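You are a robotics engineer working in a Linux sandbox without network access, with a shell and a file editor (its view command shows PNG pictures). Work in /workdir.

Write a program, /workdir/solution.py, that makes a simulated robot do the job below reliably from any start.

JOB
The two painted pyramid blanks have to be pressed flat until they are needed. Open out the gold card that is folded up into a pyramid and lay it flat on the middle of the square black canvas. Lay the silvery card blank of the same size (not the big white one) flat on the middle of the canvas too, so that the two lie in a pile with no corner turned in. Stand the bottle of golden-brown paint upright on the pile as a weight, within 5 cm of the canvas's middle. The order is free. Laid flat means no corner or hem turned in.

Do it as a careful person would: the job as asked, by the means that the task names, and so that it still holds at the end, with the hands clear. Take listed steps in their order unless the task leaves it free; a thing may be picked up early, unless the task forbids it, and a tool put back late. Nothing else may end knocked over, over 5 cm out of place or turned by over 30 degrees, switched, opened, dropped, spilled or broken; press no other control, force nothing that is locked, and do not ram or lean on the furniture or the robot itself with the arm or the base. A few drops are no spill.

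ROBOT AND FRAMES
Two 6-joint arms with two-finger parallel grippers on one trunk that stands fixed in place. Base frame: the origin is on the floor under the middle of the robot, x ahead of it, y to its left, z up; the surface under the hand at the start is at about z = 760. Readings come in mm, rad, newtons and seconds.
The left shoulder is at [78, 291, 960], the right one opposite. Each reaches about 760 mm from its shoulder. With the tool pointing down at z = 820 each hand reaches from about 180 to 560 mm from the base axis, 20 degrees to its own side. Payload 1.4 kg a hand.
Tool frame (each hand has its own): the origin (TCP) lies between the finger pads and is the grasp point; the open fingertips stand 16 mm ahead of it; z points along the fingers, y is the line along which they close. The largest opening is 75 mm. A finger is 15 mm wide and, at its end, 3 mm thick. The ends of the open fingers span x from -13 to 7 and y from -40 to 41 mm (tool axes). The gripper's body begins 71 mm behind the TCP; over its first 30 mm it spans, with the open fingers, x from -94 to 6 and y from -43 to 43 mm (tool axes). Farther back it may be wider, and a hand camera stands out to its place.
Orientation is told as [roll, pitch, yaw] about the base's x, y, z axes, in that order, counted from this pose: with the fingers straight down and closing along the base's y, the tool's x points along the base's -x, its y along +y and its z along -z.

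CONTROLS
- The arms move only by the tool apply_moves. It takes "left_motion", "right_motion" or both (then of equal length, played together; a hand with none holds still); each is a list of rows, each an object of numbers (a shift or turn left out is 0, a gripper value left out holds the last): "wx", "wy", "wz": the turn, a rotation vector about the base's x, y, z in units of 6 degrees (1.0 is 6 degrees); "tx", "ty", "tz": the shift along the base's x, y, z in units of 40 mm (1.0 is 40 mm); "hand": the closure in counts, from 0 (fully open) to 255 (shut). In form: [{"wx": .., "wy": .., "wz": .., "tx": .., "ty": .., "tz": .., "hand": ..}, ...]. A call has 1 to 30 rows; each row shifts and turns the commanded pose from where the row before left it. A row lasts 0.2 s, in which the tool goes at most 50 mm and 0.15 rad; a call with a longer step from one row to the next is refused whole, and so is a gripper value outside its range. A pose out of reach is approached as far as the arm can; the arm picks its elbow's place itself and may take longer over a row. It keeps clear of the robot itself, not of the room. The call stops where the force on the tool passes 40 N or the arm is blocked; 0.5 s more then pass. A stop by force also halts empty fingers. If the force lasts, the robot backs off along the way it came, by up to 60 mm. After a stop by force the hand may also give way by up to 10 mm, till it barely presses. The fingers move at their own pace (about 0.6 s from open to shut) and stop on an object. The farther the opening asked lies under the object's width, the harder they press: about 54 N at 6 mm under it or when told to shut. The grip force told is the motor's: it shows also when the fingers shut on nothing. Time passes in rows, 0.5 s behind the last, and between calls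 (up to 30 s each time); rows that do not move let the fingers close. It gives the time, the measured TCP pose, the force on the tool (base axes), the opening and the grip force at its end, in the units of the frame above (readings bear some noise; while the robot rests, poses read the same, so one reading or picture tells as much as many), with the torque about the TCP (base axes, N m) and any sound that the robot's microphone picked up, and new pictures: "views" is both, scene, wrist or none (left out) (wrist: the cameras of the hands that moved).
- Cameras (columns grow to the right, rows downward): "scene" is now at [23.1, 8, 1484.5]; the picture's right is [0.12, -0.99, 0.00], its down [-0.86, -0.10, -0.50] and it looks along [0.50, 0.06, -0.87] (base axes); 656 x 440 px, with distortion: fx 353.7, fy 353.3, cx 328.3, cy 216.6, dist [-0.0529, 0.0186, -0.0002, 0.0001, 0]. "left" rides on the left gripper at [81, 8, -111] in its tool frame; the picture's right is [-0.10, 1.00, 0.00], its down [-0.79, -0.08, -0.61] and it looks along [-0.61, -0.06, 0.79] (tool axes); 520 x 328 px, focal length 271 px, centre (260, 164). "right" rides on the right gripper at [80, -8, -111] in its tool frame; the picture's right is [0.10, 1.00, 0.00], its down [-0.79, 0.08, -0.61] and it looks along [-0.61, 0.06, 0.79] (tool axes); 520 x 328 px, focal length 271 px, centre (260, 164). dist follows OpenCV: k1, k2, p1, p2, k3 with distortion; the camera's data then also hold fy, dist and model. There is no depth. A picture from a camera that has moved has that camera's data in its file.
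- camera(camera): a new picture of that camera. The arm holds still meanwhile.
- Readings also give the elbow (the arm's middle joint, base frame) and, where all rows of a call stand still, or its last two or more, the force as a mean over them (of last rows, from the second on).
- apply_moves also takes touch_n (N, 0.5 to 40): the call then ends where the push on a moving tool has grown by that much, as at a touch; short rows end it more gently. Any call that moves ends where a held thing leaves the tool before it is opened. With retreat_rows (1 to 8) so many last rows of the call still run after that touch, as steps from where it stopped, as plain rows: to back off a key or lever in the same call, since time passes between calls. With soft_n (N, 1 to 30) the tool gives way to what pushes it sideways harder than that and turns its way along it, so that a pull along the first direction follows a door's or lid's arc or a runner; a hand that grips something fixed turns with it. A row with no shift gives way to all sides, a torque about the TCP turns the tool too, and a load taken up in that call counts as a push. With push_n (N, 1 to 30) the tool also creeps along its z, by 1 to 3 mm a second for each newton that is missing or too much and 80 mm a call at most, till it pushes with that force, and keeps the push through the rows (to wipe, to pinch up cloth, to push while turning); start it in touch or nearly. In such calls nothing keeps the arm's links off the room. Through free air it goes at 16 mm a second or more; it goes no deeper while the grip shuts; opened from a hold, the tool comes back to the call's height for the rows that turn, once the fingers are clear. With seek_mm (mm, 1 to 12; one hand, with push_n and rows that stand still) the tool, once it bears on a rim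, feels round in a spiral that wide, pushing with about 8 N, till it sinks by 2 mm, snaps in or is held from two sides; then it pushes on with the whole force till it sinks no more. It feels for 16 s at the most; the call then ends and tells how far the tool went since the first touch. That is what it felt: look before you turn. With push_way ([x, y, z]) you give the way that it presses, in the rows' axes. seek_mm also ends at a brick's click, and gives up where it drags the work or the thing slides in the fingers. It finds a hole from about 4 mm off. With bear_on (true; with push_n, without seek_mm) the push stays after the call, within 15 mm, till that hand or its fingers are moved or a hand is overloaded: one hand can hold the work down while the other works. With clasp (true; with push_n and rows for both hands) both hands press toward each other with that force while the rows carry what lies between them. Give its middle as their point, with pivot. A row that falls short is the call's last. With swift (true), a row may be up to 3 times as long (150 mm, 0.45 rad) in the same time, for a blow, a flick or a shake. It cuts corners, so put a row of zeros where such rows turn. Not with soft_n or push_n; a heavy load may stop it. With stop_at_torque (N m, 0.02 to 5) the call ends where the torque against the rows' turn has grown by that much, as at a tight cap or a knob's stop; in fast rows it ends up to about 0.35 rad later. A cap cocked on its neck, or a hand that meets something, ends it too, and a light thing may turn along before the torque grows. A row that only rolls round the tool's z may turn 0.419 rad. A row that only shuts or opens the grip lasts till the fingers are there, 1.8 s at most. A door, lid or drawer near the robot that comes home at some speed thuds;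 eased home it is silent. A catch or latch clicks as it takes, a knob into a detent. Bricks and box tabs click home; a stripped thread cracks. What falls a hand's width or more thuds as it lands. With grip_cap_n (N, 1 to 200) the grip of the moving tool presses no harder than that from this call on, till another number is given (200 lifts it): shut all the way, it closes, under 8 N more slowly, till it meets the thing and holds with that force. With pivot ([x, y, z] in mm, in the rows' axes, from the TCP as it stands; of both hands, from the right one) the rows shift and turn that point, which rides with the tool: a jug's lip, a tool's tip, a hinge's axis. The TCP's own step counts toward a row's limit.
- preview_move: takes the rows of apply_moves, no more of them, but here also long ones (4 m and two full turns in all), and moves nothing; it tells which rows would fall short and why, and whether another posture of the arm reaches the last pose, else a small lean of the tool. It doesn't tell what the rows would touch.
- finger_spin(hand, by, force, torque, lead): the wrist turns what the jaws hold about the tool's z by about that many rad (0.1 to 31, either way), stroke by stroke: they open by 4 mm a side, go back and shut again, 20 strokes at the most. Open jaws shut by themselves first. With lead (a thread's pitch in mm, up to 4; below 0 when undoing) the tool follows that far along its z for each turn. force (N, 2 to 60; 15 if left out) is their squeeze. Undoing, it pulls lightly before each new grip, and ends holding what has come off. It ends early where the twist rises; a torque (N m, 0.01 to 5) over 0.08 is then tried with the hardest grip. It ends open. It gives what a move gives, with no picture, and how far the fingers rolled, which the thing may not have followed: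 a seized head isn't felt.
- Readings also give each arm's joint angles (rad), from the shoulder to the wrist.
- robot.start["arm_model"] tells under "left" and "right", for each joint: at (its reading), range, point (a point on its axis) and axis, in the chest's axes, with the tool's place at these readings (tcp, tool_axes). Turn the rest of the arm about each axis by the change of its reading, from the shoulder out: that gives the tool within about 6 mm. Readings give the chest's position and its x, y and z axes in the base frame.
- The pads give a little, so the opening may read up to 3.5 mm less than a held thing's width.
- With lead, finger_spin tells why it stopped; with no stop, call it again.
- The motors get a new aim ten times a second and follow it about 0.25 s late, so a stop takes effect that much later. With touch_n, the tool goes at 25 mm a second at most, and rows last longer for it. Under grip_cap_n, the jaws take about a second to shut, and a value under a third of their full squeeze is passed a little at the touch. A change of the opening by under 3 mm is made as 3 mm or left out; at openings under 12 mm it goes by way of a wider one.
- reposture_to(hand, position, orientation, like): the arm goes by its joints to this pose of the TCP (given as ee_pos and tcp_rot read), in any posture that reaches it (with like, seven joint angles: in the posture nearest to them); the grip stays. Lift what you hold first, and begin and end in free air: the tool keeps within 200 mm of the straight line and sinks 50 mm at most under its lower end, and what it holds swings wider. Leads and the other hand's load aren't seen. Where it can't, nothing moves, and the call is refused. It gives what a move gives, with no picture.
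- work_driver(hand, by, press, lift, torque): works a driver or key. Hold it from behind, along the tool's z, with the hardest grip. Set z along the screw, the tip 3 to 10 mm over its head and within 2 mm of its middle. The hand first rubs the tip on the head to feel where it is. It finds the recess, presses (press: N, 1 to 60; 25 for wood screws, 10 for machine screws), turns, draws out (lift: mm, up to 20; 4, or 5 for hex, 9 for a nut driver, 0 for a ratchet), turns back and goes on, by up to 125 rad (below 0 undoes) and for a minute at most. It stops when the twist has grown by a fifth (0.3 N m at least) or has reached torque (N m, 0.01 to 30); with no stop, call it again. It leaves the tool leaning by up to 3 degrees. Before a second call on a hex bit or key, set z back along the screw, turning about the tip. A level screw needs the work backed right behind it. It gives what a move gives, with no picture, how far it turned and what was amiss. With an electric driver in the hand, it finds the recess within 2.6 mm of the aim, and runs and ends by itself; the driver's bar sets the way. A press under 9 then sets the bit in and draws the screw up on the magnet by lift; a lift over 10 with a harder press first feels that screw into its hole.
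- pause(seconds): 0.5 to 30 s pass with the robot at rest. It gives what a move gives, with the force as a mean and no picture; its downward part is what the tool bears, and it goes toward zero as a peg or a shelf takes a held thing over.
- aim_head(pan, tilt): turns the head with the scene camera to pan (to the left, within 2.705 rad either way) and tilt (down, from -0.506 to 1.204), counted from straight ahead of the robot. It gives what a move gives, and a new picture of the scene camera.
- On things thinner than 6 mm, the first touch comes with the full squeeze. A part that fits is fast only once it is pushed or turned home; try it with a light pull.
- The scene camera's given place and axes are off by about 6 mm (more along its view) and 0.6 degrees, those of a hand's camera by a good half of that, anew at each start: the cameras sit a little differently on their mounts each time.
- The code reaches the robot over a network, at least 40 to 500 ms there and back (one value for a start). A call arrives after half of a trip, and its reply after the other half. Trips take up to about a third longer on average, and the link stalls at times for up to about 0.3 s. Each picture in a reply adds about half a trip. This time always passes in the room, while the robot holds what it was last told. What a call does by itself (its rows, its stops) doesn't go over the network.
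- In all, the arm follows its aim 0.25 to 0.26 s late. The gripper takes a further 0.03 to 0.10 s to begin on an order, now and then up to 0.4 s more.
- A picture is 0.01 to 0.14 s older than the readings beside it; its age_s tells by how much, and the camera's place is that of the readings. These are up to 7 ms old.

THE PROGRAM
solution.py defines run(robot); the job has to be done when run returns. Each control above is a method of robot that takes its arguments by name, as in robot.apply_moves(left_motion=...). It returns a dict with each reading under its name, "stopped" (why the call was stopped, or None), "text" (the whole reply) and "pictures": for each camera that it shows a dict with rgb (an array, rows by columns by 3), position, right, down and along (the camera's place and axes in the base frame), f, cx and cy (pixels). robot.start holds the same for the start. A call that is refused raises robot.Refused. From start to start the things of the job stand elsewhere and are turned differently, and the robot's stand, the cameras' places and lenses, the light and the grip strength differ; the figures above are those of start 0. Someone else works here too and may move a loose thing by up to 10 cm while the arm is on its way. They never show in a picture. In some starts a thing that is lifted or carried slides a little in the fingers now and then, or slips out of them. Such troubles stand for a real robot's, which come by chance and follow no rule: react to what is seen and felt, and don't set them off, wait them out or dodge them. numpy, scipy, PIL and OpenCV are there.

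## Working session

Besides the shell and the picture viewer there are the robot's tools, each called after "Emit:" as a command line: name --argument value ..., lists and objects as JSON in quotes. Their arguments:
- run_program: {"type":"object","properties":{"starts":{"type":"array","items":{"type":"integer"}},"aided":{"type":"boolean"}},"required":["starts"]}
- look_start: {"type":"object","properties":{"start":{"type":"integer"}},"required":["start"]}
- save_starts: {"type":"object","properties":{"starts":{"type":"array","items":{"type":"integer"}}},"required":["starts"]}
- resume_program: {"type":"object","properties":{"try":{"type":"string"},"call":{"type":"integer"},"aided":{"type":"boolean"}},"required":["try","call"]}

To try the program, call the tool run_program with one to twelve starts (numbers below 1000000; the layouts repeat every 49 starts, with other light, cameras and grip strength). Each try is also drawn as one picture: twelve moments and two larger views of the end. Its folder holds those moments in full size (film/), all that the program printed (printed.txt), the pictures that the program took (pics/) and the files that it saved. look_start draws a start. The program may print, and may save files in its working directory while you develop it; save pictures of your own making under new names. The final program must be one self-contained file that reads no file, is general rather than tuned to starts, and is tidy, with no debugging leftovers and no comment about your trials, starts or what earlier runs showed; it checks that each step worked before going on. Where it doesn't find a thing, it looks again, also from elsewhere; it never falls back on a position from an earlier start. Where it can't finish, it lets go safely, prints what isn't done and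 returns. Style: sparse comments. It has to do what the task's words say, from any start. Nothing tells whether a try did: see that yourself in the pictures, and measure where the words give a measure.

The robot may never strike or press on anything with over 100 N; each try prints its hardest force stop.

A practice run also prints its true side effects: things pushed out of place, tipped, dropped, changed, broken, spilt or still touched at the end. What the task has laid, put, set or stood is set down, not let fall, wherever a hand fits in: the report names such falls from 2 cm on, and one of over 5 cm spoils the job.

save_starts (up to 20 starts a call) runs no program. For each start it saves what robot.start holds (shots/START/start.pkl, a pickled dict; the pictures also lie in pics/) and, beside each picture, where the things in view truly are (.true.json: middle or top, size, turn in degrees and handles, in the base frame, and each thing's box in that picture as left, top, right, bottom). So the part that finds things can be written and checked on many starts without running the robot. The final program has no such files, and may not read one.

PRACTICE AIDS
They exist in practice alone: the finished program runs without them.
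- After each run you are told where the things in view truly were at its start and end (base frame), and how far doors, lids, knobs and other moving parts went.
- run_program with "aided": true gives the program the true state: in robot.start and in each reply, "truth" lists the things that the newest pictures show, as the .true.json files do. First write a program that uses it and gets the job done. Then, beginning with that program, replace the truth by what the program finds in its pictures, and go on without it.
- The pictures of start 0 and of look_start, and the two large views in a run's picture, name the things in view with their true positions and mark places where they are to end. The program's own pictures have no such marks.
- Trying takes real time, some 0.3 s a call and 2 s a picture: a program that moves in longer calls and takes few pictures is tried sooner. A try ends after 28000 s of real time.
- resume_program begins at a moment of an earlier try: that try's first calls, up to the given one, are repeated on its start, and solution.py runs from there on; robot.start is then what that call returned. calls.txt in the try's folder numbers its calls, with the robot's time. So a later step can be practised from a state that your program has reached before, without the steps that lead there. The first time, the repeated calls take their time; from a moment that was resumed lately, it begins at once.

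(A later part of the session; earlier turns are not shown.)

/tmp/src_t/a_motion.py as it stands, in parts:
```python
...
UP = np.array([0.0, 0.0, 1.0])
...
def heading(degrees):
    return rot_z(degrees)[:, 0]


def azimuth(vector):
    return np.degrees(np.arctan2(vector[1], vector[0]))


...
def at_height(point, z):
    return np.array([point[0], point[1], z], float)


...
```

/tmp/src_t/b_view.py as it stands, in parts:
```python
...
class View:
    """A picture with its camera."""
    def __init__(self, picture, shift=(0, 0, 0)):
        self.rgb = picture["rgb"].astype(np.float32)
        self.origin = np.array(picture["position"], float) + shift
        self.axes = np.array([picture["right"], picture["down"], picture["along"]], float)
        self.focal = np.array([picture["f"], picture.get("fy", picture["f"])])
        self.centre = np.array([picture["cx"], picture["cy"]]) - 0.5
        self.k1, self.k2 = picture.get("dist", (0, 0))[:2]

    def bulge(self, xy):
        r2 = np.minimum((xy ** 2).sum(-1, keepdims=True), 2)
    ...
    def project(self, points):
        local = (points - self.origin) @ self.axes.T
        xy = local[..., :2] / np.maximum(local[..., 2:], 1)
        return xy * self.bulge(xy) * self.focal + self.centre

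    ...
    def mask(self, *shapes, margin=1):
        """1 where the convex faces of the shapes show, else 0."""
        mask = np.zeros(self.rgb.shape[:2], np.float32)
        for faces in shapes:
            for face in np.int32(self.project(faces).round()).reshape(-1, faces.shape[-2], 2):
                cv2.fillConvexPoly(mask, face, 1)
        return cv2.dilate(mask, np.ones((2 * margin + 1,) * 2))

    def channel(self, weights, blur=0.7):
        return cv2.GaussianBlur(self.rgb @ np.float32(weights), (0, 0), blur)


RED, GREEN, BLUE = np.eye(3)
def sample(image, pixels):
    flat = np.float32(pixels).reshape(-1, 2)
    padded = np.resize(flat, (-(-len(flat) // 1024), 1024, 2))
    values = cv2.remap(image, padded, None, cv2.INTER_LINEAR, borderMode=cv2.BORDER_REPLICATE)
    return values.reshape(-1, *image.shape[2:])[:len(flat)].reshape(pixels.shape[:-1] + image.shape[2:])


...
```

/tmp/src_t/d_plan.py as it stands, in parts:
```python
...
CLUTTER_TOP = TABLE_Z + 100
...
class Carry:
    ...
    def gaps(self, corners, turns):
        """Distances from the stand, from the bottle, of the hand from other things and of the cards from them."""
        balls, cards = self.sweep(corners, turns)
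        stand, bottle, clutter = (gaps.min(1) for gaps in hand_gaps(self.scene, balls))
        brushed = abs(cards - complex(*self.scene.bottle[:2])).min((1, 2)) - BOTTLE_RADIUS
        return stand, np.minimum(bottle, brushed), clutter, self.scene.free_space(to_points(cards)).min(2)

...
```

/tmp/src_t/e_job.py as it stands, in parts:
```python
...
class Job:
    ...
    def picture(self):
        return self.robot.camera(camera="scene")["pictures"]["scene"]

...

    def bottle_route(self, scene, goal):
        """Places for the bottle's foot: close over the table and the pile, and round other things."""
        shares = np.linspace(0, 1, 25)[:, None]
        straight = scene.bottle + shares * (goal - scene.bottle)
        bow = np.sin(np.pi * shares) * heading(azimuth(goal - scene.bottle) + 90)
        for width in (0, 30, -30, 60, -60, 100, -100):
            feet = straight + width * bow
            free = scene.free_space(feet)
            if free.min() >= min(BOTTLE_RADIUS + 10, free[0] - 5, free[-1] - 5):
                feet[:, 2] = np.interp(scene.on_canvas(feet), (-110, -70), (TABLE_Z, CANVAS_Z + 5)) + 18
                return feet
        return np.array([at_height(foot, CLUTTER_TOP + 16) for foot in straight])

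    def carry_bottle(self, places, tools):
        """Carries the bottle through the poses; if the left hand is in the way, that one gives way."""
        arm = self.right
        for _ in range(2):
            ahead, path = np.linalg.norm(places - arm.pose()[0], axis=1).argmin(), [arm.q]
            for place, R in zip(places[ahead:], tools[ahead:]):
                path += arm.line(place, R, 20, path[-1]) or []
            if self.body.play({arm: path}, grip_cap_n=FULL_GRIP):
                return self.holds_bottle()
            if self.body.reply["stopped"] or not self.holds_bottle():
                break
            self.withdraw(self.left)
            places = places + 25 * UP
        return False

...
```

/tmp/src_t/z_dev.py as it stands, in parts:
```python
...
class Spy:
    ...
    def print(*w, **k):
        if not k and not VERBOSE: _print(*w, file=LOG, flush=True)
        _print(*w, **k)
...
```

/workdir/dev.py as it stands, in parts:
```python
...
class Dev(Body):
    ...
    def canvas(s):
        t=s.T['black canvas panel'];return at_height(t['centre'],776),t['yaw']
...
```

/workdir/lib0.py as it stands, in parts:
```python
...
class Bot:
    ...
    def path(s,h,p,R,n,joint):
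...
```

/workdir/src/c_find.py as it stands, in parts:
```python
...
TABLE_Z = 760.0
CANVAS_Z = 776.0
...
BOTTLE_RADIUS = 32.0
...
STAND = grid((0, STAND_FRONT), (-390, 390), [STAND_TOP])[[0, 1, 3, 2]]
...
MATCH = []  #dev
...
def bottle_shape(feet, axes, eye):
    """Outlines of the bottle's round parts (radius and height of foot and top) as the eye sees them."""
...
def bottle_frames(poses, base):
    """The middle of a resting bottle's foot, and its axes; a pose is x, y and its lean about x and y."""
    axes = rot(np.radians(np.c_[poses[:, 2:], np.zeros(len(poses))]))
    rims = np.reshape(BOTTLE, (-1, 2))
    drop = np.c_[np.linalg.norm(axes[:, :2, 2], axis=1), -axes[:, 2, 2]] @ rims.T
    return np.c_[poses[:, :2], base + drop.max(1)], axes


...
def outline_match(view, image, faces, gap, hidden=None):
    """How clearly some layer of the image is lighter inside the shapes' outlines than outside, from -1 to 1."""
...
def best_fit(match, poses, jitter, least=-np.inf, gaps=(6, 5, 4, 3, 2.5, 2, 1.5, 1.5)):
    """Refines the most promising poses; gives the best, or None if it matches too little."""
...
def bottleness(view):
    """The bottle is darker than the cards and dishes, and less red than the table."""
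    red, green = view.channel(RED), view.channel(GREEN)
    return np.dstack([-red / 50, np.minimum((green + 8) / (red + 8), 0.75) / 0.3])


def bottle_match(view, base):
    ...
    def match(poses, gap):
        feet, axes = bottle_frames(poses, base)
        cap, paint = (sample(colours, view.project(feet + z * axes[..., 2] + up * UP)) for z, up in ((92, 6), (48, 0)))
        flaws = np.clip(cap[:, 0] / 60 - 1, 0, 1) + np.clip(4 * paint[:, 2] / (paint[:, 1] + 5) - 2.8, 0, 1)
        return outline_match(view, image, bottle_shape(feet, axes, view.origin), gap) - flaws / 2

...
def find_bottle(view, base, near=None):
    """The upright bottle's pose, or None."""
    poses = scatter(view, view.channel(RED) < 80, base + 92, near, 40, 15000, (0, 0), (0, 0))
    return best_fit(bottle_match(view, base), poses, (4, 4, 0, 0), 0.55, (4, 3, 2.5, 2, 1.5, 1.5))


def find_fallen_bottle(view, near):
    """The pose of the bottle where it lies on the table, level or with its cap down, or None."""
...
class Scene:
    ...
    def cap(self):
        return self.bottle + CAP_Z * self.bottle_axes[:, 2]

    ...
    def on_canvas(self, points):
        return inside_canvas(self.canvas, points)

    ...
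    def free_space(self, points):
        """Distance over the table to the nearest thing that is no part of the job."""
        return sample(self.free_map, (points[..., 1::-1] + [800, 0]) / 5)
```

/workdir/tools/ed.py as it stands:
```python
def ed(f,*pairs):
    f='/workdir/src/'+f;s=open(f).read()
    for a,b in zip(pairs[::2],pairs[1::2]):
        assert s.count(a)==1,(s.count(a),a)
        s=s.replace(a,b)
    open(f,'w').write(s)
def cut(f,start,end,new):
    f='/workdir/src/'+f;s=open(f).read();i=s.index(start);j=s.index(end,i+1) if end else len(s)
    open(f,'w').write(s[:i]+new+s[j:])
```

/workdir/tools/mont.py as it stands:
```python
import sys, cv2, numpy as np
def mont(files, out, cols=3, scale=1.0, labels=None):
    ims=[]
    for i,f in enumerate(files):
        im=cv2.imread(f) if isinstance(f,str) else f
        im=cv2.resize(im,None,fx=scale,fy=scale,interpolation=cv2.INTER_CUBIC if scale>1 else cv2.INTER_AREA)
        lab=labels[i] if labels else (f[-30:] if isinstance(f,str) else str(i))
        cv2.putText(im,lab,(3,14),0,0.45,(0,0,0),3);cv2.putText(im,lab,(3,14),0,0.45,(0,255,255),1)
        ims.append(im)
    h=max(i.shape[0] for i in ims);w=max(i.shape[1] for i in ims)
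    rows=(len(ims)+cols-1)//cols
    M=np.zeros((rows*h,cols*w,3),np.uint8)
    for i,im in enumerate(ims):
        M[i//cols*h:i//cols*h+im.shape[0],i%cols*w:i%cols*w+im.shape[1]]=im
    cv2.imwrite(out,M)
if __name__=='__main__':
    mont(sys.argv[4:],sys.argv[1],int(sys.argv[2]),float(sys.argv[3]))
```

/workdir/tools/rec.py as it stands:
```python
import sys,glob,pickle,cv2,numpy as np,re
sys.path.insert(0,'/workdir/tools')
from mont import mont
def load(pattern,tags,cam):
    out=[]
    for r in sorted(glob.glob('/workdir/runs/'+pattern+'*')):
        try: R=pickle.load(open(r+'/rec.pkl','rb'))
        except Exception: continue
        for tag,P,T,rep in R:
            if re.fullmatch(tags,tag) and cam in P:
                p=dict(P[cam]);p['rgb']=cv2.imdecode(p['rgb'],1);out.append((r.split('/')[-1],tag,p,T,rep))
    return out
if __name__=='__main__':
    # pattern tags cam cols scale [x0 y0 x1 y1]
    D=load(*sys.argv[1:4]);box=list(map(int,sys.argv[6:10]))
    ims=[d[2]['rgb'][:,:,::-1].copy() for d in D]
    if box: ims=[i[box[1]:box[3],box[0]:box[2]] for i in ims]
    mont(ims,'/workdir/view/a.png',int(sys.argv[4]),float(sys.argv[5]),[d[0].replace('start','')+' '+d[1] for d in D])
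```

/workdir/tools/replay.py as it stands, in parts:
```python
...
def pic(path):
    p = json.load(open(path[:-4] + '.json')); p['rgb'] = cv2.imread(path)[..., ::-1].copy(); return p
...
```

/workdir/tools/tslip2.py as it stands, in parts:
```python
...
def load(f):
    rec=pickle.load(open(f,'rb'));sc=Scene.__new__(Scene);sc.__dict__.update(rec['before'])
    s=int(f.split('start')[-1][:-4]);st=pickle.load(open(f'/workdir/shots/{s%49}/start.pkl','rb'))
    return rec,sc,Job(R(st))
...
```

Emit:
run_program --starts '[235,234,256,305,207]' --aided true

```text
start 235: the program ran to its end; ended at 302 s after 149 calls; force stops 0; side effects: none; picture: runs/082_start235/film.png
truly, at the start (base frame, mm): folded gold pyramid middle [676.0, 92.0, 792.0], its own corners [[553.0, 100.0, 767.0], [553.0, 91.0, 767.0], [739.0, -18.0, 762.0], [745.0, 198.0, 762.0]], 73% lying open; middle of the canvas top [275.0, 16.0, 775.0], turned 180.0 degrees; top silver blank middle [622.0, 89.0, 764.0], its own corners [[724.0, -49.0, 764.0], [778.0, 160.0, 761.0], [565.0, 214.0, 767.0], [508.0, 9.0, 766.0]], 100% lying open; gold paint bottle middle [449.0, -318.0, 807.0], turned -121.0 degrees; black canvas panel middle [275.0, 16.0, 768.0], turned 180.0 degrees; gold paint cap middle [449.0, -318.0, 849.0], turned -121.0 degrees; dial middle [240.0, -520.0, 808.0], turned to 0.0 degrees (shut 0.0, open 355.0); kitchen timer middle [240.0, -520.0, 777.0], turned 100.0 degrees; dish of gold paint middle [540.0, -430.0, 774.0], turned 90.0 degrees
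truly, at the end (base frame, mm): folded gold pyramid middle [270.0, 21.0, 777.0], its own corners [[103.0, 3.0, 778.0], [260.0, -146.0, 776.0], [408.0, 10.0, 781.0], [252.0, 158.0, 782.0]], 100% lying open; middle of the canvas top [275.0, 16.0, 775.0], turned 180.0 degrees; top silver blank middle [272.0, 7.0, 777.0], its own corners [[423.0, 88.0, 778.0], [224.0, 172.0, 777.0], [140.0, -31.0, 779.0], [335.0, -118.0, 779.0]], 100% lying open; gold paint bottle middle [273.0, 0.0, 824.0], turned -63.0 degrees; dial middle [240.0, -520.0, 808.0], turned to 0.0 degrees (shut 0.0, open 355.0); small spray bottle trigger middle [271.0, -699.0, 940.0], turned to -0.0 degrees (shut 0.0, open 20.0); kitchen timer middle [240.0, -520.0, 777.0], turned 100.0 degrees; small spray bottle middle [260.0, -670.0, 872.0], turned 110.0 degrees; brush rinsing jar middle [400.0, -550.0, 807.0], turned 90.0 degrees; big white pyramid blank middle [514.0, 386.0, 761.0], its own corners [[375.0, 544.0, 762.0], [311.0, 284.0, 761.0], [606.0, 236.0, 764.0], [648.0, 495.0, 765.0]], 100% lying open; dish of gold paint middle [540.0, -430.0, 774.0], turned 90.0 degrees; dish of white glue middle [465.0, 675.0, 774.0], turned 90.0 degrees; sponge middle [500.0, -660.0, 775.0]
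truly, parts that move: dial turns from 0 (shut) to 355 (open) degrees: 0 at the start, 0 to 0 on the way, 0 at the end; small spray bottle trigger turns from 0 (shut) to 20 (open) degrees: -0 at the start, -0 to -0 on the way, -0 at the end
Done.

start 234: the program ran to its end; ended at 261 s after 123 calls; force stops 0; side effects: none; picture: runs/082_start234/film.png
truly, at the start (base frame, mm): folded gold pyramid middle [726.0, 142.0, 792.0], its own corners [[603.0, 150.0, 767.0], [603.0, 141.0, 767.0], [789.0, 32.0, 762.0], [795.0, 248.0, 762.0]], 73% lying open; middle of the canvas top [355.0, -23.0, 775.0], turned -129.0 degrees; top silver blank middle [672.0, 139.0, 764.0], its own corners [[774.0, 1.0, 764.0], [828.0, 210.0, 761.0], [615.0, 263.0, 767.0], [558.0, 59.0, 766.0]], 100% lying open; gold paint bottle middle [622.0, -122.0, 807.0], turned -72.0 degrees; black canvas panel middle [355.0, -23.0, 768.0], turned -129.0 degrees; gold paint cap middle [622.0, -122.0, 849.0], turned -72.0 degrees; dial middle [290.0, -470.0, 808.0], turned to 0.0 degrees (shut 0.0, open 355.0); kitchen timer middle [290.0, -470.0, 777.0], turned 100.0 degrees
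truly, at the end (base frame, mm): folded gold pyramid middle [370.0, -19.0, 777.0], its own corners [[211.0, -73.0, 776.0], [396.0, -185.0, 778.0], [507.0, 0.0, 782.0], [322.0, 111.0, 781.0]], 100% lying open; middle of the canvas top [355.0, -23.0, 775.0], turned -129.0 degrees; top silver blank middle [357.0, -23.0, 777.0], its own corners [[528.0, -23.0, 777.0], [392.0, 145.0, 778.0], [223.0, 5.0, 778.0], [353.0, -163.0, 779.0]], 100% lying open; gold paint bottle middle [354.0, -21.0, 824.0], turned -32.0 degrees; small spray bottle trigger middle [320.0, -649.0, 940.0], turned to -0.0 degrees (shut 0.0, open 20.0); dial middle [290.0, -470.0, 808.0], turned to 0.0 degrees (shut 0.0, open 355.0); small spray bottle middle [310.0, -620.0, 872.0], turned 110.0 degrees; kitchen timer middle [290.0, -470.0, 777.0], turned 100.0 degrees; brush rinsing jar middle [450.0, -500.0, 807.0], turned 90.0 degrees; big white pyramid blank middle [564.0, 436.0, 761.0], its own corners [[426.0, 594.0, 762.0], [361.0, 334.0, 761.0], [656.0, 286.0, 764.0], [698.0, 545.0, 765.0]], 100% lying open; sponge middle [550.0, -610.0, 775.0]; dish of gold paint middle [590.0, -380.0, 774.0], turned 90.0 degrees
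truly, parts that move: dial turns from 0 (shut) to 355 (open) degrees: 0 at the start, 0 to 0 on the way, 0 at the end; small spray bottle trigger turns from 0 (shut) to 20 (open) degrees: -0 at the start, -0 to -0 on the way, -0 at the end
Done.

start 256: the program ran to its end; ended at 269 s after 142 calls; force stops 0; side effects: none; picture: runs/082_start256/film.png
truly, at the start (base frame, mm): folded gold pyramid middle [555.0, 331.0, 792.0], its own corners [[461.0, 250.0, 767.0], [468.0, 243.0, 767.0], [676.0, 298.0, 762.0], [528.0, 454.0, 762.0]], 73% lying open; middle of the canvas top [474.0, -112.0, 775.0], turned 130.0 degrees; top silver blank middle [519.0, 291.0, 764.0], its own corners [[688.0, 265.0, 764.0], [579.0, 451.0, 761.0], [390.0, 339.0, 767.0], [494.0, 153.0, 766.0]], 100% lying open; gold paint bottle middle [672.0, -29.0, 807.0], turned 47.0 degrees; black canvas panel middle [474.0, -112.0, 768.0], turned 130.0 degrees; big white pyramid blank middle [232.0, 424.0, 761.0], its own corners [[23.0, 438.0, 762.0], [160.0, 208.0, 761.0], [403.0, 383.0, 764.0], [249.0, 596.0, 765.0]], 100% lying open; gold paint cap middle [672.0, -29.0, 849.0], turned 47.0 degrees
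truly, at the end (base frame, mm): folded gold pyramid middle [492.0, -110.0, 777.0], its own corners [[332.0, -164.0, 776.0], [517.0, -276.0, 778.0], [628.0, -92.0, 782.0], [445.0, 20.0, 781.0]], 100% lying open; middle of the canvas top [474.0, -112.0, 775.0], turned 130.0 degrees; top silver blank middle [470.0, -125.0, 777.0], its own corners [[636.0, -170.0, 777.0], [547.0, 28.0, 777.0], [348.0, -63.0, 778.0], [430.0, -260.0, 781.0]], 100% lying open; gold paint bottle middle [471.0, -114.0, 824.0], turned 46.0 degrees; big white pyramid blank middle [232.0, 424.0, 761.0], its own corners [[23.0, 438.0, 762.0], [160.0, 208.0, 761.0], [403.0, 383.0, 764.0], [249.0, 596.0, 765.0]], 100% lying open
truly, parts that move: dial turns from 0 (shut) to 355 (open) degrees: 0 at the start, 0 to 0 on the way, 0 at the end
Done.

start 305: the program ran to its end; ended at 229 s after 97 calls; force stops 0; side effects: gold paint tipped; picture: runs/082_start305/film.png
truly, at the start (base frame, mm): folded gold pyramid middle [555.0, 331.0, 792.0], its own corners [[461.0, 250.0, 767.0], [468.0, 243.0, 767.0], [676.0, 298.0, 762.0], [528.0, 454.0, 762.0]], 73% lying open; middle of the canvas top [474.0, -112.0, 775.0], turned 130.0 degrees; top silver blank middle [519.0, 291.0, 764.0], its own corners [[688.0, 265.0, 764.0], [579.0, 451.0, 761.0], [390.0, 339.0, 767.0], [494.0, 153.0, 766.0]], 100% lying open; gold paint bottle middle [672.0, -29.0, 807.0], turned 47.0 degrees; black canvas panel middle [474.0, -112.0, 768.0], turned 130.0 degrees; big white pyramid blank middle [232.0, 424.0, 761.0], its own corners [[23.0, 438.0, 762.0], [160.0, 208.0, 761.0], [403.0, 383.0, 764.0], [249.0, 596.0, 765.0]], 100% lying open; gold paint cap middle [672.0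, -29.0, 849.0], turned 47.0 degrees
truly, at the end (base frame, mm): folded gold pyramid middle [555.0, 331.0, 792.0], its own corners [[461.0, 250.0, 767.0], [468.0, 243.0, 767.0], [676.0, 298.0, 762.0], [528.0, 454.0, 762.0]], 73% lying open; middle of the canvas top [474.0, -112.0, 775.0], turned 130.0 degrees; top silver blank middle [519.0, 291.0, 764.0], its own corners [[688.0, 265.0, 764.0], [579.0, 451.0, 761.0], [390.0, 339.0, 767.0], [494.0, 153.0, 766.0]], 100% lying open; gold paint bottle middle [713.0, -192.0, 792.0], turned 39.0 degrees; big white pyramid blank middle [232.0, 424.0, 761.0], its own corners [[23.0, 438.0, 762.0], [160.0, 208.0, 761.0], [403.0, 383.0, 764.0], [249.0, 596.0, 765.0]], 100% lying open; dish of white glue middle [-7.0, 594.0, 774.0], turned 135.0 degrees; strip of clear tape middle [-141.0, 597.0, 809.0], its own corners [[-115.0, 612.0, 808.0], [-130.0, 625.0, 808.0], [-166.0, 583.0, 810.0], [-152.0, 570.0, 810.0]], 100% lying open
truly, parts that move: dial turns from 0 (shut) to 355 (open) degrees: 0 at the start, 0 to 0 on the way, 0 at the end
Trouble: the bottle was not brought all the way
Trouble: not found: bottle
Trouble: not found: bottle
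Trouble: not found: bottle
Trouble: not found: bottle
Trouble: not found: bottle
Trouble: not found: bottle
Trouble: not found: bottle
Trouble: not found: bottle
Trouble: not found: bottle
Not done: the gold card is not on the canvas's middle; the silver card is not on the canvas's middle; the gold card does not lie flat; the bottle does not stand on the canvas's middle

start 207: the program ran to its end; ended at 291 s after 160 calls; force stops 0; side effects: none; picture: runs/082_start207/film.png
truly, at the start (base frame, mm): folded gold pyramid middle [555.0, 331.0, 792.0], its own corners [[461.0, 250.0, 767.0], [468.0, 243.0, 767.0], [676.0, 298.0, 762.0], [528.0, 454.0, 762.0]], 73% lying open; middle of the canvas top [474.0, -112.0, 775.0], turned 130.0 degrees; top silver blank middle [519.0, 291.0, 764.0], its own corners [[688.0, 265.0, 764.0], [579.0, 451.0, 761.0], [390.0, 339.0, 767.0], [494.0, 153.0, 766.0]], 100% lying open; gold paint bottle middle [672.0, -29.0, 807.0], turned 47.0 degrees; black canvas panel middle [474.0, -112.0, 768.0], turned 130.0 degrees; big white pyramid blank middle [232.0, 424.0, 761.0], its own corners [[23.0, 438.0, 762.0], [160.0, 208.0, 761.0], [403.0, 383.0, 764.0], [249.0, 596.0, 765.0]], 100% lying open; gold paint cap middle [672.0, -29.0, 849.0], turned 47.0 degrees
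truly, at the end (base frame, mm): folded gold pyramid middle [482.0, -118.0, 778.0], its own corners [[317.0, -91.0, 779.0], [426.0, -277.0, 780.0], [611.0, -167.0, 782.0], [502.0, 18.0, 781.0]], 100% lying open; middle of the canvas top [475.0, -112.0, 775.0], turned 130.0 degrees; top silver blank middle [472.0, -131.0, 777.0], its own corners [[637.0, -176.0, 777.0], [549.0, 22.0, 777.0], [349.0, -69.0, 778.0], [432.0, -265.0, 779.0]], 100% lying open; gold paint bottle middle [466.0, -117.0, 824.0], turned 34.0 degrees; big white pyramid blank middle [232.0, 424.0, 761.0], its own corners [[23.0, 438.0, 762.0], [160.0, 208.0, 761.0], [403.0, 383.0, 764.0], [249.0, 596.0, 765.0]], 100% lying open; dish of white glue middle [-7.0, 594.0, 774.0], turned 135.0 degrees; gold paint cap middle [466.0, -117.0, 866.0], turned 34.0 degrees
truly, parts that move: dial turns from 0 (shut) to 355 (open) degrees: 0 at the start, 0 to 0 on the way, 0 at the end
Trouble: the bottle was not brought all the way
Done.
```

```bash
cd /workdir; cut -c1-190 runs/082_start305/log.txt | head -24; for s in 235 256 207; do echo == $s; grep -v 'bottle tilt\|mount\|^cap\|^touch\|TRUE\|gold shift\|creep\|^miss\|^plan' runs/082_start$s/log.txt | cut -c1-130; done; python tools/rec.py 082_start305 survey scene 2 1.2; python - <<'E'
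import cv2
im=cv2.imread('/workdir/view/a.png'); cv2.imwrite('/workdir/view/a.png',im[:1056])
E
```

```text
[3] LOOK can [466. -99.  40.] sil [55, 417, 31, 0] gold [102, 432, 212, 88] bot [200, 87, 760] [0.79 0.85 0.53 0.72]
    TRUE can [ 474 -112] sil [ 65 413] c406 az 30 top 7 open 1.0 gold [ 83 446] c450 az -137 top 91 open 0.73 w [232 424] bot [198  83] z 0.0 tilt 0
room [0. 0. 0.] az 58 bottle gap -32 [76. 75. 75. 75. 71. 71.] {'snag': (0.0, 0.0), 'strain': 0, 'stand': 91, 'clutter': -32, 'beside': 20}
aside to [ 675. -270.  760.]
mount [-2.8 -0.8 -1.8]
bottle tilt 54 miss [ -9. -19.  75.] 0.8
bottle tilt 54 miss [-1. -2. 39.] 0.78
bottle tilt 54 miss [ 2.  0. 25.] 0.78
bottle tilt 54 miss [-1.  1. -1.] 0.78
cap 35.8
  STOP call 13 stopped in row 15 (right hand): the held thing left the tool; the commanded pose is now the measured one []
bottle over 0.0 sag 14 0 true z -2.0 tilt 90 at [239. -80.]
Trouble: the bottle was not brought all the way
[19] LOOK can [466. -99.  40.] sil [55, 416, 31, 0] gold [102, 432, 212, 88] bot None [ 0.79 -0.38  0.24  0.53  0.82]
    TRUE can [ 474 -112] sil [ 65 413] c406 az 30 top 7 open 1.0 gold [ 83 446] c450 az -137 top 91 open 0.73 w [232 424] bot [239 -80] z -2.0 tilt 90
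[22] LOOK can [467. -98.  40.] sil [55, 416, 30, 0] gold [101, 431, 212, 88] bot None [ 0.82 -0.4   0.3   0.53  0.81]
    TRUE can [ 474 -112] sil [ 65 413] c406 az 30 top 7 open 1.0 gold [ 83 446] c450 az -137 top 91 open 0.73 w [232 424] bot [239 -80] z -2.0 tilt 90
[25] LOOK can [ 465. -101.   40.] sil [56, 418, 32, 0] gold [102, 431, 211, 88] bot None [ 0.81 -0.43  0.28  0.53  0.81]
    TRUE can [ 474 -112] sil [ 65 413] c406 az 30 top 7 open 1.0 gold [ 83 446] c450 az -137 top 91 open 0.73 w [232 424] bot [239 -80] z -2.0 tilt 90
Trouble: not found: bottle
[28] LOOK can [466. -99.  40.] sil [56, 417, 31, 0] gold [102, 432, 212, 88] bot None [ 0.79 -0.38  0.3   0.53  0.82]
    TRUE can [ 474 -112] sil [ 65 413] c406 az 30 top 7 open 1.0 gold [ 83 446] c450 az -137 top 91 open 0.73 w [232 424] bot [239 -80] z -2.0 tilt 90
[31] LOOK can [467. -97.  40.] sil [55, 416, 30, 0] gold [101, 431, 212, 88] bot None [ 0.83 -0.36  0.29  0.51  0.81]
    TRUE can [ 474 -112] sil [ 65 413] c406 az 30 top 7 open 1.0 gold [ 83 446] c450 az -137 top 91 open 0.73 w [232 424] bot [239 -80] z -2.0 tilt 90
== 235
[3] LOOK can [271.   9.  90.] sil [369, 70, 346, 0] gold [407, 79, 178, 87] bot [182, -335, 760] [0.67 0.86 0.82 0.76]
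room [0. 0. 0.] az 34 bottle gap 32 [ 31.  25.  24.  24.  73. 118.] {'snag': (2.4, 0.0), 'strain': 0, 'stand': 17, 'clutter': 147,
hover corner [19. 20.  2.]
grip 1.7
carried 1.5
[45] LOOK can [276.   7.  90.] sil [19, 17, 438, 0] gold [14, 107, 260, 78] bot None [0.47 0.48 0.38 0.69 0.73]
[51] LOOK can [274.   9.  89.] sil [-3, 14, 435, 0] gold [-3, 106, 261, 79] bot [178, -334, 760] [0.54 0.86 0.66 0.72]
[64] LOOK can [274.   9.  90.] sil [6, 9, 434, 0] gold [-16, 101, 248, 28] bot [179, -334, 760] [0.52 0.86 0.68 0.77]
pin [-28. -48.   1.] 39 apart [  11. -122.    0.] [8. 8.]
slid [  8. -90.   0.] [  8. -85.   3.]
[90] LOOK can [274.   9.  89.] sil [9, 9, 67, 0] gold [-5, 27, 240, 24] bot [182, -336, 760] [0.57 0.86 0.73 0.62]
pin [-30. -62.   1.] 28 apart [  0. -47.   0.] [6. 6.]
slid [  0. -47.   0.] [  2. -46.   1.]
[115] LOOK can [274.   9.  90.] sil [8, 11, 68, 0] gold [-14, -5, 226, 24] bot [181, -335, 760] [0.6  0.86 0.73 0.64]
bottle over 35.9 sag 6 8 true z 31.0 tilt 2 at [ -7. -22.]
[149] LOOK can [274.   9.  90.] sil [8, 9, 68, 0] gold [-17, -9, 226, 0] bot [-1, -15, 778] [0.61 0.82 0.83 0.68 0.64]
Done.
== 256
[3] LOOK can [ 480. -124.   40.] sil [67, 425, 30, 0] gold [87, 461, 581, 88] bot [212, 87, 760] [0.95 0.88 0.74 0.76]
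room [0. 0. 0.] az 57 bottle gap 36 [75. 78. 78. 78. 78. 72.] {'snag': (0.0, 0.0), 'strain': 0, 'stand': 109, 'clutter': -39, 'bes
hover corner [-5.  4.  2.]
grip 1.5
carried 1.5
[45] LOOK can [ 479. -124.   40.] sil [18, 9, 31, 0] gold [41, 73, 233, 88] bot [213, 87, 760] [0.82 0.87 0.68 0.75]
[50] LOOK can [ 480. -124.   40.] sil [12, 7, 31, 0] gold [42, 73, 234, 88] bot [210, 86, 760] [0.86 0.88 0.67 0.8 ]
[64] LOOK can [ 479. -124.   40.] sil [15, 13, 24, 0] gold [47, 45, 223, 22] bot [213, 86, 760] [0.84 0.9  0.84 0.76]
pin [-47. -42.   1.] 28 apart [-57. -49.   0.] [1. 1.]
slid [-57. -49.   0.] [-49. -50.   1.]
[91] LOOK can [ 480. -125.   39.] sil [11, 17, 22, 0] gold [7, 9, 238, 25] bot [211, 87, 760] [0.89 0.87 0.83 0.72]
slid [ -6. -17.   0.] [ -4. -16.  -0.]
[106] LOOK can [ 480. -124.   39.] sil [11, 1, 25, 0] gold [7, -8, 241, 24] bot [211, 87, 760] [0.86 0.88 0.84 0.7 ]
bottle over 35.3 sag 14 11 true z 32.0 tilt 0 at [-17.  -8.]
[142] LOOK can [ 479. -124.   39.] sil [15, -4, 24, 0] gold [10, -13, 238, 0] bot [-1, 0, 778] [0.83 0.69 0.72 0.79 0.7 ]
Done.
== 207
[3] LOOK can [ 477. -109.   40.] sil [62, 411, 30, 0] gold [80, 442, 222, 88] bot [199, 84, 760] [0.81 0.84 0.81 0.75]
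room [0. 0. 0.] az 57 bottle gap 37 [75. 80. 81. 80. 77. 71.] {'snag': (0.0, 0.0), 'strain': 0, 'stand': 101, 'clutter': -30, 'bes
hover corner [3. 4. 2.]
grip 1.8
carried 1.8
[48] LOOK can [ 478. -109.   40.] sil [21, 19, 27, 0] gold [35, 65, 224, 88] bot [199, 83, 760] [0.7  0.84 0.7  0.78]
[54] LOOK can [ 477. -109.   40.] sil [11, 4, 26, 0] gold [31, 54, 584, 88] bot [199, 83, 760] [0.77 0.84 0.73 0.82]
[68] LOOK can [ 478. -109.   40.] sil [9, -6, 25, 0] gold [2, 29, 223, 32] bot [199, 83, 760] [0.76 0.84 0.84 0.69]
pin [-57. -55.   1.] 28 apart [-19. -53.   0.] [0. 0.]
slid [-19. -53.   0.] [-18. -53.   0.]
[94] LOOK can [ 477. -109.   40.] sil [12, -3, 25, 0] gold [-19, -4, 211, 29] bot [199, 83, 760] [0.78 0.84 0.84 0.65]
  STOP call 116 stopped in row 5 (right hand): the held thing left the tool; the commanded pose is now the measured one []
bottle over 0.0 sag 14 0 true z 0.0 tilt 0 at [189.  86.]
Trouble: the bottle was not brought all the way
[122] LOOK can [ 478. -109.   40.] sil [13, -7, 25, 0] gold [-15, -10, 211, 30] bot [190, 86, 760] [0.76 0.84 0.84 0.64]
bottle over 35.7 sag 14 9 true z 44.0 tilt 2 at [-18. -10.]
[160] LOOK can [ 478. -109.   40.] sil [15, -11, 24, 0] gold [-12, -15, 211, 0] bot [-10, -3, 778] [0.79 0.7  0.7  0.81 0.58]
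Done.
```

View /workdir/view/a.png

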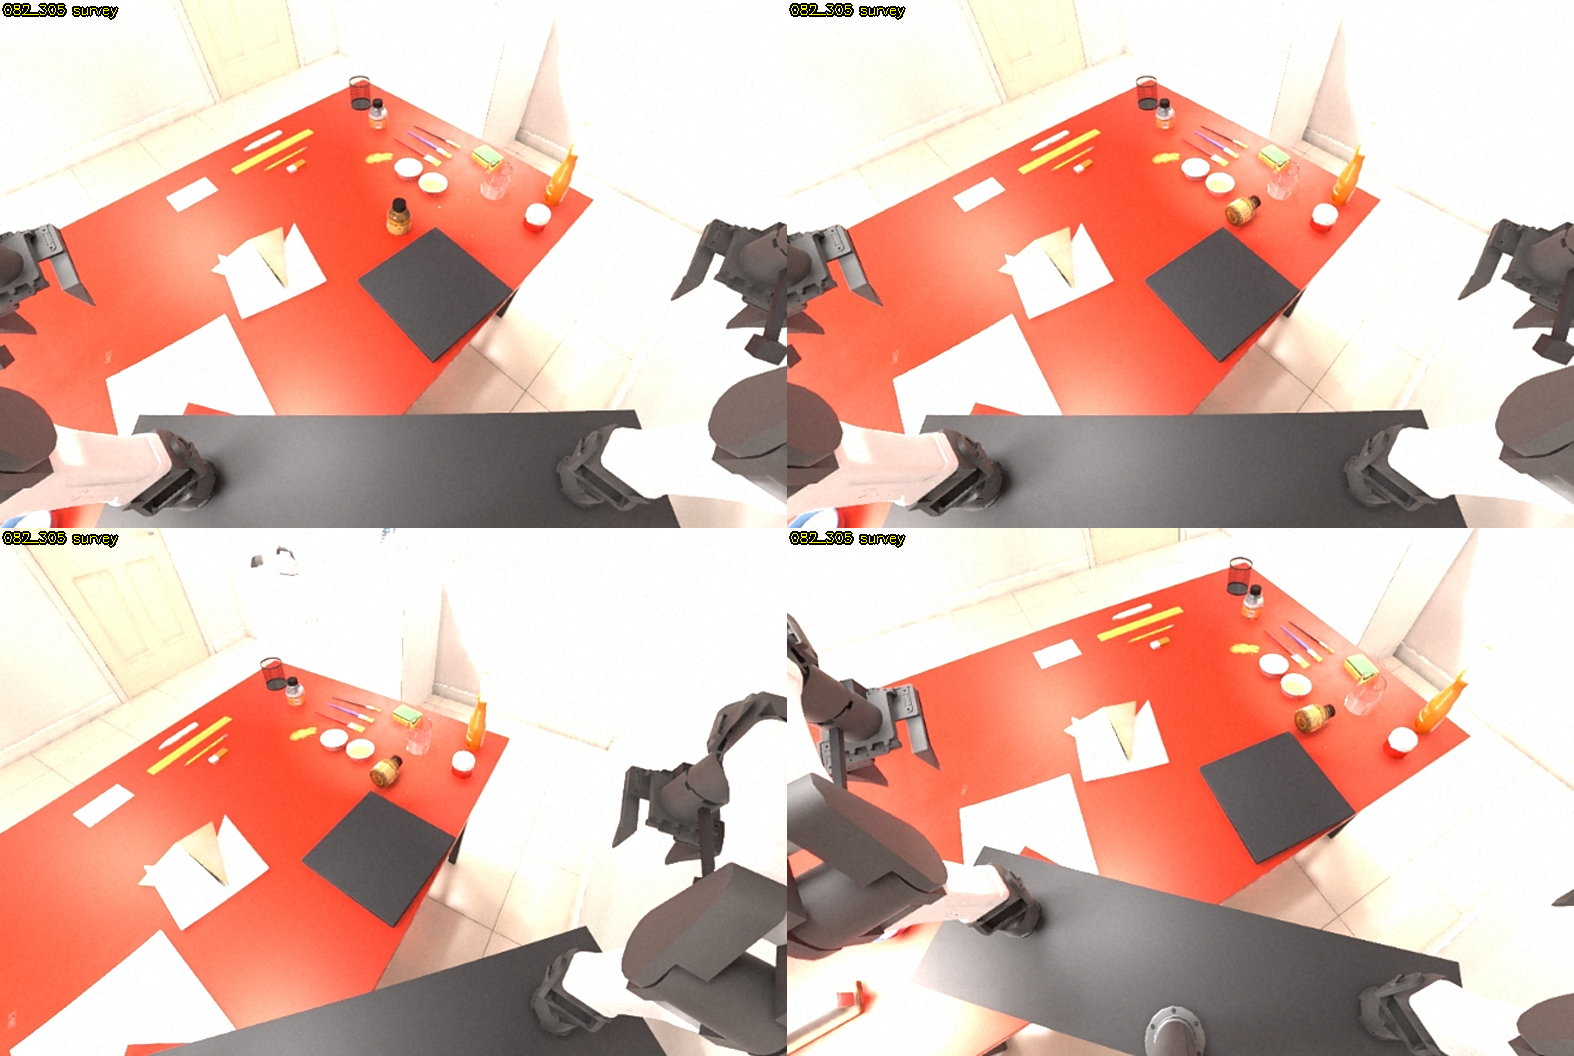

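```bash
cd /workdir && cat > /tmp/fb.py <<'E'
from replay import *
from mont import mont
import os
F='view/fallen.pkl'
if not os.path.exists(F):
    D=[]
    for r in sorted(glob.glob('runs/0[4-8]*/rec.pkl')):
        try: R=pickle.load(open(r,'rb'))
        except Exception: continue
        seen=[]
        for tag,P,T,rep in R:
            b=T.get('gold paint bottle')
            if tag=='survey' and b and b['tilt']>60:
                key=(tuple(b['centre']),round(P['scene']['along'][1],1))
                if key in seen: continue
                seen.append(key); D.append((r.split('/')[1],P['scene'],T))
    pickle.dump(D,open(F,'wb'))
D=pickle.load(open(F,'rb'))
if __name__=='__main__':
    ims=[];names=[];done=set()
    for run,p,T in D:
        v=View(dict(p,rgb=cv2.imdecode(p['rgb'],1))); b=np.array(T['gold paint bottle']['centre'])
        if (run[4:],tuple(b)) in done: continue
        done.add((run[4:],tuple(b)))
        c=np.int32(v.project(b)); ims.append(np.uint8(v.rgb[c[1]-28:c[1]+28,c[0]-28:c[0]+28,::-1])); names.append(run.replace('start',''))
    print(len(D),len(ims),T['gold paint bottle']); mont(ims,'view/a.png',6,4,names)
E
export PYTHONPATH=$PYTHONPATH:tools; python /tmp/fb.py; cat /tmp/e8.py
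```

```text
31 17 {'name': 'gold paint bottle', 'centre': [713.0, -192.0, 792.0], 'size': [64.0, 64.0, 94.0], 'yaw': 39.0, 'tilt': 90, 'foot_top_z': [758.0, 826.0]}
_carry=Job.carry_bottle
DROPS=[]
def carry(job,places,tools):
    scene=job.last; arm=job.right
    rng=np.random.default_rng(int(abs(places[0,0])*1000))
    feet=places-places[0]+scene.bottle
    if len(DROPS)>=1 or scene.fallen or scene.on_canvas(feet[-1])<50 or scene.on_canvas(feet[0])>-45: return _carry(job,places,tools)
    d=rng.uniform(-30,-8); DROPS.append(d)
    fine=np.linspace(0,len(places)-1,400)
    dep=np.interp(fine,np.arange(len(places)),scene.on_canvas(feet))
    t=fine[np.argmax(dep>d)]
    path=[arm.q]
    for i in range(int(t)+1): path+=arm.line(places[i],tools[i],20,path[-1])
    p=places[int(t)]+(t%1)*(places[int(t)+1]-places[int(t)])
    path+=arm.line(p,tools[int(t)],20,path[-1])
    job.body.play({arm:path},rest=0)
    PEEK(job)
    c=np.array(TRUTH['gold paint bottle']['centre'],float)
    tc=TRUTH['black canvas panel']
    loc=(c[:2]-tc['centre'][:2])@rot_z(tc['yaw'])[:2,:2]
    job.body.grip(arm,0,rest=5)
    print('DROP',round(135-abs(loc).max()),'->',PEEK(job))
    return False
Job.carry_bottle=carry
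```

View /workdir/view/a.png

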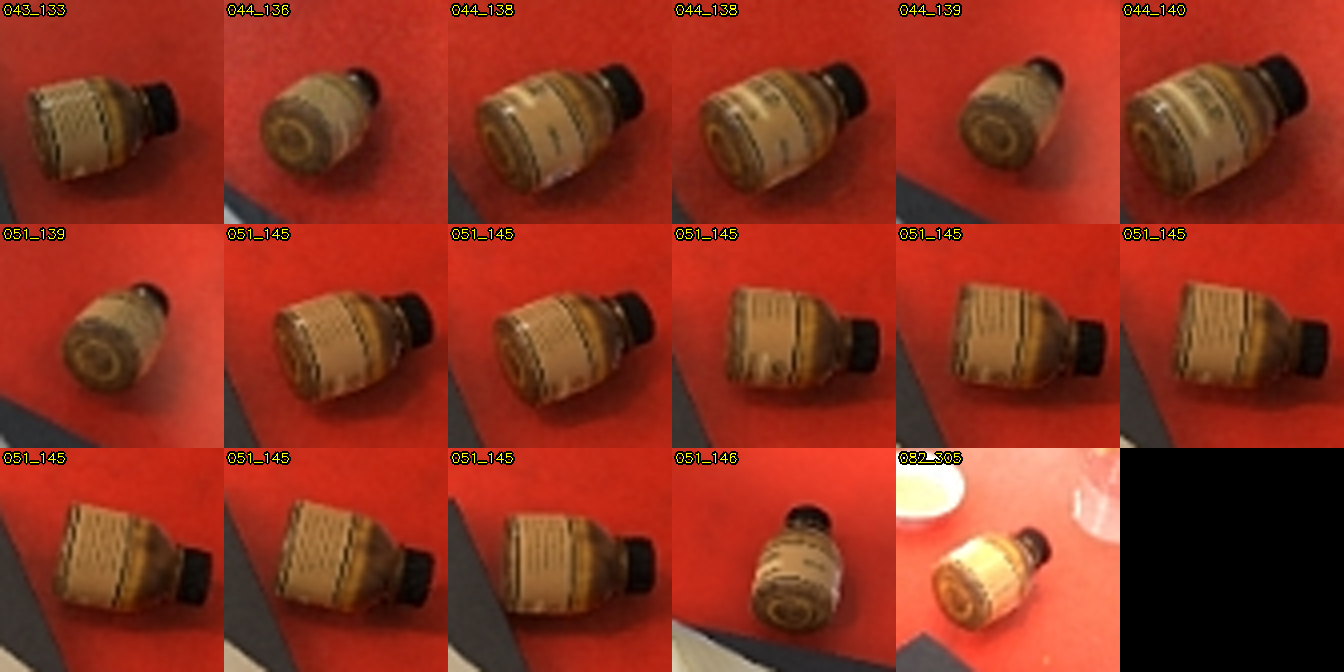

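```bash
cd /workdir && cat > /tmp/expo.py <<'E'
from replay import *
import os
first={}
for d in sorted(glob.glob('runs/*_start*')):
    n=int(d.split('start')[1]); fs=sorted(glob.glob(d+'/pics/*_scene.png'))
    if int(d[5:8])>=22 and len(fs)>2 and open(d+'/calls.txt').readline().split()[:1] in (['1'],['0']) and n not in first: first[n]=fs[2]
pickle.dump(first,open('view/first.pkl','wb'))
out=[]
for n,f in first.items():
    v=View(pic(f)); red=v.channel(RED); m=v.mask(STAND)>0
    out.append((n,np.percentile(red,2),np.percentile(red,10),np.median(red[m]),np.median(red),np.median(v.channel(GREEN)),(v.rgb.min(-1)>250).mean()*100))
O=np.array(out); print(len(O)); print(np.percentile(O[:,1:],[0,2,10,50,90,98,100],0)); O=O[np.argsort(O[:,3])]; print(O[:4]); print(O[-8:])
E
export PYTHONPATH=$PYTHONPATH:tools; python /tmp/expo.py; cat > /tmp/fb2.py <<'E'
from replay import *
D=pickle.load(open('view/fallen.pkl','rb'))
for run,p,T in D[-3:]:
    v=View(dict(p,rgb=cv2.imdecode(p['rgb'],1))); b=np.array(T['gold paint bottle']['centre'])
    image=bottleness(v); colours=cv2.GaussianBlur(v.rgb,(0,0),1.2)
    def m(poses,gap):
        feet,axes=bottle_frames(poses,TABLE_Z); return outline_match(v,image,bottle_shape(feet,axes,v.origin),gap)
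    r=np.random.default_rng(0); way=r.uniform(0,6.3,5000); x,y=(b[:2]+r.normal(size=(5000,2))*10).T
    q=best_fit(m,np.c_[x-45*np.sin(way),y+45*np.cos(way),90*np.cos(way),90*np.sin(way)],(5,5,5,5),gaps=(4,4,3,3,2.5,2,1.5,1.5))
    feet,axes=bottle_frames(q[None],TABLE_Z)
    print(run,q,MATCH[-1],[sample(colours,v.project(feet+z*axes[...,2]+up*UP)) for z,up in ((92,6),(48,0))])
E
python /tmp/fb2.py
```

```text
159
[[ 27.1  36.9  38.3 124.1  68.    0. ]
 [ 30.2  41.9  43.4 138.1  75.7   0. ]
 [ 34.6  45.6  46.7 156.1  82.2   0. ]
 [ 39.8  54.   54.6 174.3  94.    0.9]
 [ 47.1  64.5  67.  195.9 109.5   3.9]
 [ 55.2  74.9  76.  235.  127.4   5.4]
 [ 80.1 102.9 124.2 254.  218.2  32.2]]
[[114.   28.   36.9  38.3 137.   78.9   0. ]
 [198.   28.5  39.8  40.  133.3  75.6   0. ]
 [191.   27.1  38.   40.4 124.1  71.4   0. ]
 [ 87.   32.7  42.4  43.4 148.1  80.    0. ]]
[[150.   52.8  71.1  71.  215.8 116.8   4.5]
 [119.   57.5  73.   73.3 237.6 128.1   7. ]
 [146.   45.6  59.4  74.6 183.8 127.6   2.3]
 [115.   64.2  82.7  75.1 243.6 105.9   2.5]
 [229.   55.6  78.4  76.2 237.1 107.3   4.8]
 [440.   49.2  68.   78.3 198.9  93.5   0. ]
 [256.   50.7  70.8  79.9 214.5 122.7   3. ]
 [305.   80.1 102.9 124.2 254.  218.2  32.2]]
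082_start305 [ 669.5 -129.3   62.7   33.5] 0.6450793 [array([[122.1,  60.8,  46.5]], dtype=float32), array([[253.3, 223.2, 139.7]], dtype=float32)]
082_start305 [ 670.6 -127.6   61.9   31.9] 0.67756087 [array([[122.5,  60. ,  45.9]], dtype=float32), array([[253.3, 216.6, 136. ]], dtype=float32)]
082_start305 [ 668.3 -133.6   63.4   39.7] 0.6425889 [array([[115.5,  60.5,  48.7]], dtype=float32), array([[252.7, 220.5, 137.7]], dtype=float32)]
```

```bash
cd /workdir && python - <<'E'
import sys; sys.path.insert(0,'tools')
from ed import ed, cut
ed('b_view.py',"""        self.k1, self.k2 = picture.get("dist", (0, 0))[:2]
""","""        self.k1, self.k2 = picture.get("dist", (0, 0))[:2]
        self.black = max(1.1 * np.percentile(self.rgb[..., 0], 10), 60)
""")
ed('c_find.py',"np.clip(cap[:, 0] / 60 - 1, 0, 1)","np.clip(cap[:, 0] / view.black - 1, 0, 1)","view.channel(RED) < 80, base + 92","view.channel(RED) < view.black + 20, base + 92")
E
cat > /tmp/fb3.py <<'E'
from replay import *
D=pickle.load(open('view/fallen.pkl','rb'))
for run,p,T in D:
    v=View(dict(p,rgb=cv2.imdecode(p['rgb'],1))); b=np.array(T['gold paint bottle']['centre']); c=np.array(T['black canvas panel']['centre'])
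    up=find_bottle(v,TABLE_Z); s0=MATCH[-1]
    q=find_fallen_bottle(v,c); e=None
    if q is not None:
        feet,axes=bottle_frames(q[None],TABLE_Z); e=((feet+47*axes[...,2])[0]-b).round(), round(np.hypot(*q[2:]))
    print(run,round(v.black),'up %.2f'%s0,'lying %.2f'%MATCH[-1],e)
E
export PYTHONPATH=$PYTHONPATH:tools; python /tmp/fb3.py
```

```text
Traceback (most recent call last):
  File "/tmp/fb3.py", line 4, in <module>
    v=View(dict(p,rgb=cv2.imdecode(p['rgb'],1))); b=np.array(T['gold paint bottle']['centre']); c=np.array(T['black canvas panel']['centre'])
                                                                                                           ~^^^^^^^^^^^^^^^^^^^^^^
KeyError: 'black canvas panel'
```

```bash
cd /workdir && sed -i "s/c=np.array(T\['black canvas panel'\]\['centre'\])/c=np.array([400.,-50,776])/" /tmp/fb3.py; export PYTHONPATH=$PYTHONPATH:tools; python /tmp/fb3.py
```

```text
043_start133 60 up 0.47 lying 0.70 (array([-4., 10.,  0.]), 90)
044_start136 60 up 0.46 lying 0.75 (array([ 1.,  9., -0.]), 103)
044_start136 60 up 0.45 lying 0.74 (array([ 3.,  8., -0.]), 102)
044_start136 60 up 0.45 lying 0.74 (array([-3.,  9., -0.]), 103)
044_start138 60 up 0.44 lying 0.68 (array([-1.,  0.,  0.]), 95)
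044_start138 60 up 0.46 lying 0.70 (array([-2.,  1.,  0.]), 92)
044_start139 60 up 0.46 lying 0.70 (array([13., -9., -0.]), 101)
044_start139 60 up 0.49 lying 0.70 (array([10., -7.,  0.]), 96)
044_start139 60 up 0.39 lying 0.64 (array([11., -9.,  0.]), 96)
044_start140 68 up 0.42 lying 0.69 (array([-1., 10.,  0.]), 92)
045_start136 60 up 0.45 lying 0.74 (array([ 0.,  9., -0.]), 103)
046_start136 60 up 0.44 lying 0.74 (array([ 0.,  9., -0.]), 103)
047_start136 60 up 0.44 lying 0.74 (array([ 0.,  9., -0.]), 103)
048_start140 67 up 0.42 lying 0.69 (array([-1., 10.,  0.]), 92)
049_start136 60 up 0.44 lying 0.74 (array([ 0.,  9., -0.]), 103)
050_start140 67 up 0.41 lying 0.69 (array([-1., 10.,  0.]), 94)
051_start139 60 up 0.38 lying 0.64 (array([11., -7.,  0.]), 99)
051_start145 60 up 0.50 lying 0.72 (array([  1., -11.,   0.]), 92)
051_start145 60 up 0.50 lying 0.73 (array([  1., -10.,   0.]), 92)
051_start145 60 up 0.49 lying 0.71 (array([ 1., -9.,  0.]), 91)
051_start145 60 up 0.49 lying 0.70 (array([ 1., -9.,  0.]), 92)
051_start145 60 up 0.50 lying 0.71 (array([ 1., -9.,  0.]), 90)
051_start145 60 up 0.50 lying 0.71 (array([ 1., -9.,  0.]), 91)
051_start145 60 up 0.50 lying 0.71 (array([ 1., -9.,  0.]), 93)
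051_start145 60 up 0.50 lying 0.66 (array([ -0., -11.,   0.]), 90)
051_start146 70 up 0.76 lying 0.77 (array([  1., -10.,   0.]), 94)
052_start145 60 up 0.49 lying 0.72 (array([  1., -10.,   0.]), 92)
053_start146 68 up 0.76 lying 0.77 (array([ 1., -9.,  0.]), 99)
082_start305 112 up 0.18 lying 0.64 (array([-6., 15.,  0.]), 92)
082_start305 114 up 0.21 lying 0.67 (array([-5., 18.,  0.]), 90)
082_start305 109 up 0.18 lying 0.65 (array([-7., 14.,  0.]), 91)
```

```bash
cd /workdir && python - <<'E'
import sys; sys.path.insert(0,'tools')
from ed import ed, cut
cut('e_job.py',"    def bottle_route(self","    def carry_bottle(",'''    def bottle_route(self, scene, goal):
        """Places for the bottle's foot: close over the table and the pile, round other things and the canvas."""
        def clear(gaps):
            return gaps.min() >= min(BOTTLE_RADIUS + 10, gaps[0] - 5, gaps[-1] - 5)

        shares = np.linspace(0, 1, 25)[:, None]
        straight = scene.bottle + shares * (goal - scene.bottle)
        bow = np.sin(np.pi * shares) * heading(azimuth(goal - scene.bottle) + 90)
        routes = (straight + width * bow for width in (0, 30, -30, 60, -60, 100, -100))
        routes = [feet for feet in routes if clear(scene.free_space(feet))]
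        if not routes:
            return np.array([at_height(foot, CLUTTER_TOP + 16) for foot in straight])
        feet = max(routes, key=lambda feet: clear(-scene.on_canvas(feet)))
        feet[:, 2] = np.interp(scene.on_canvas(feet), (-110, -70), (TABLE_Z, CANVAS_Z + 5)) + 18
        return feet

''')
E
python build.py
```

```text
(no output)
```

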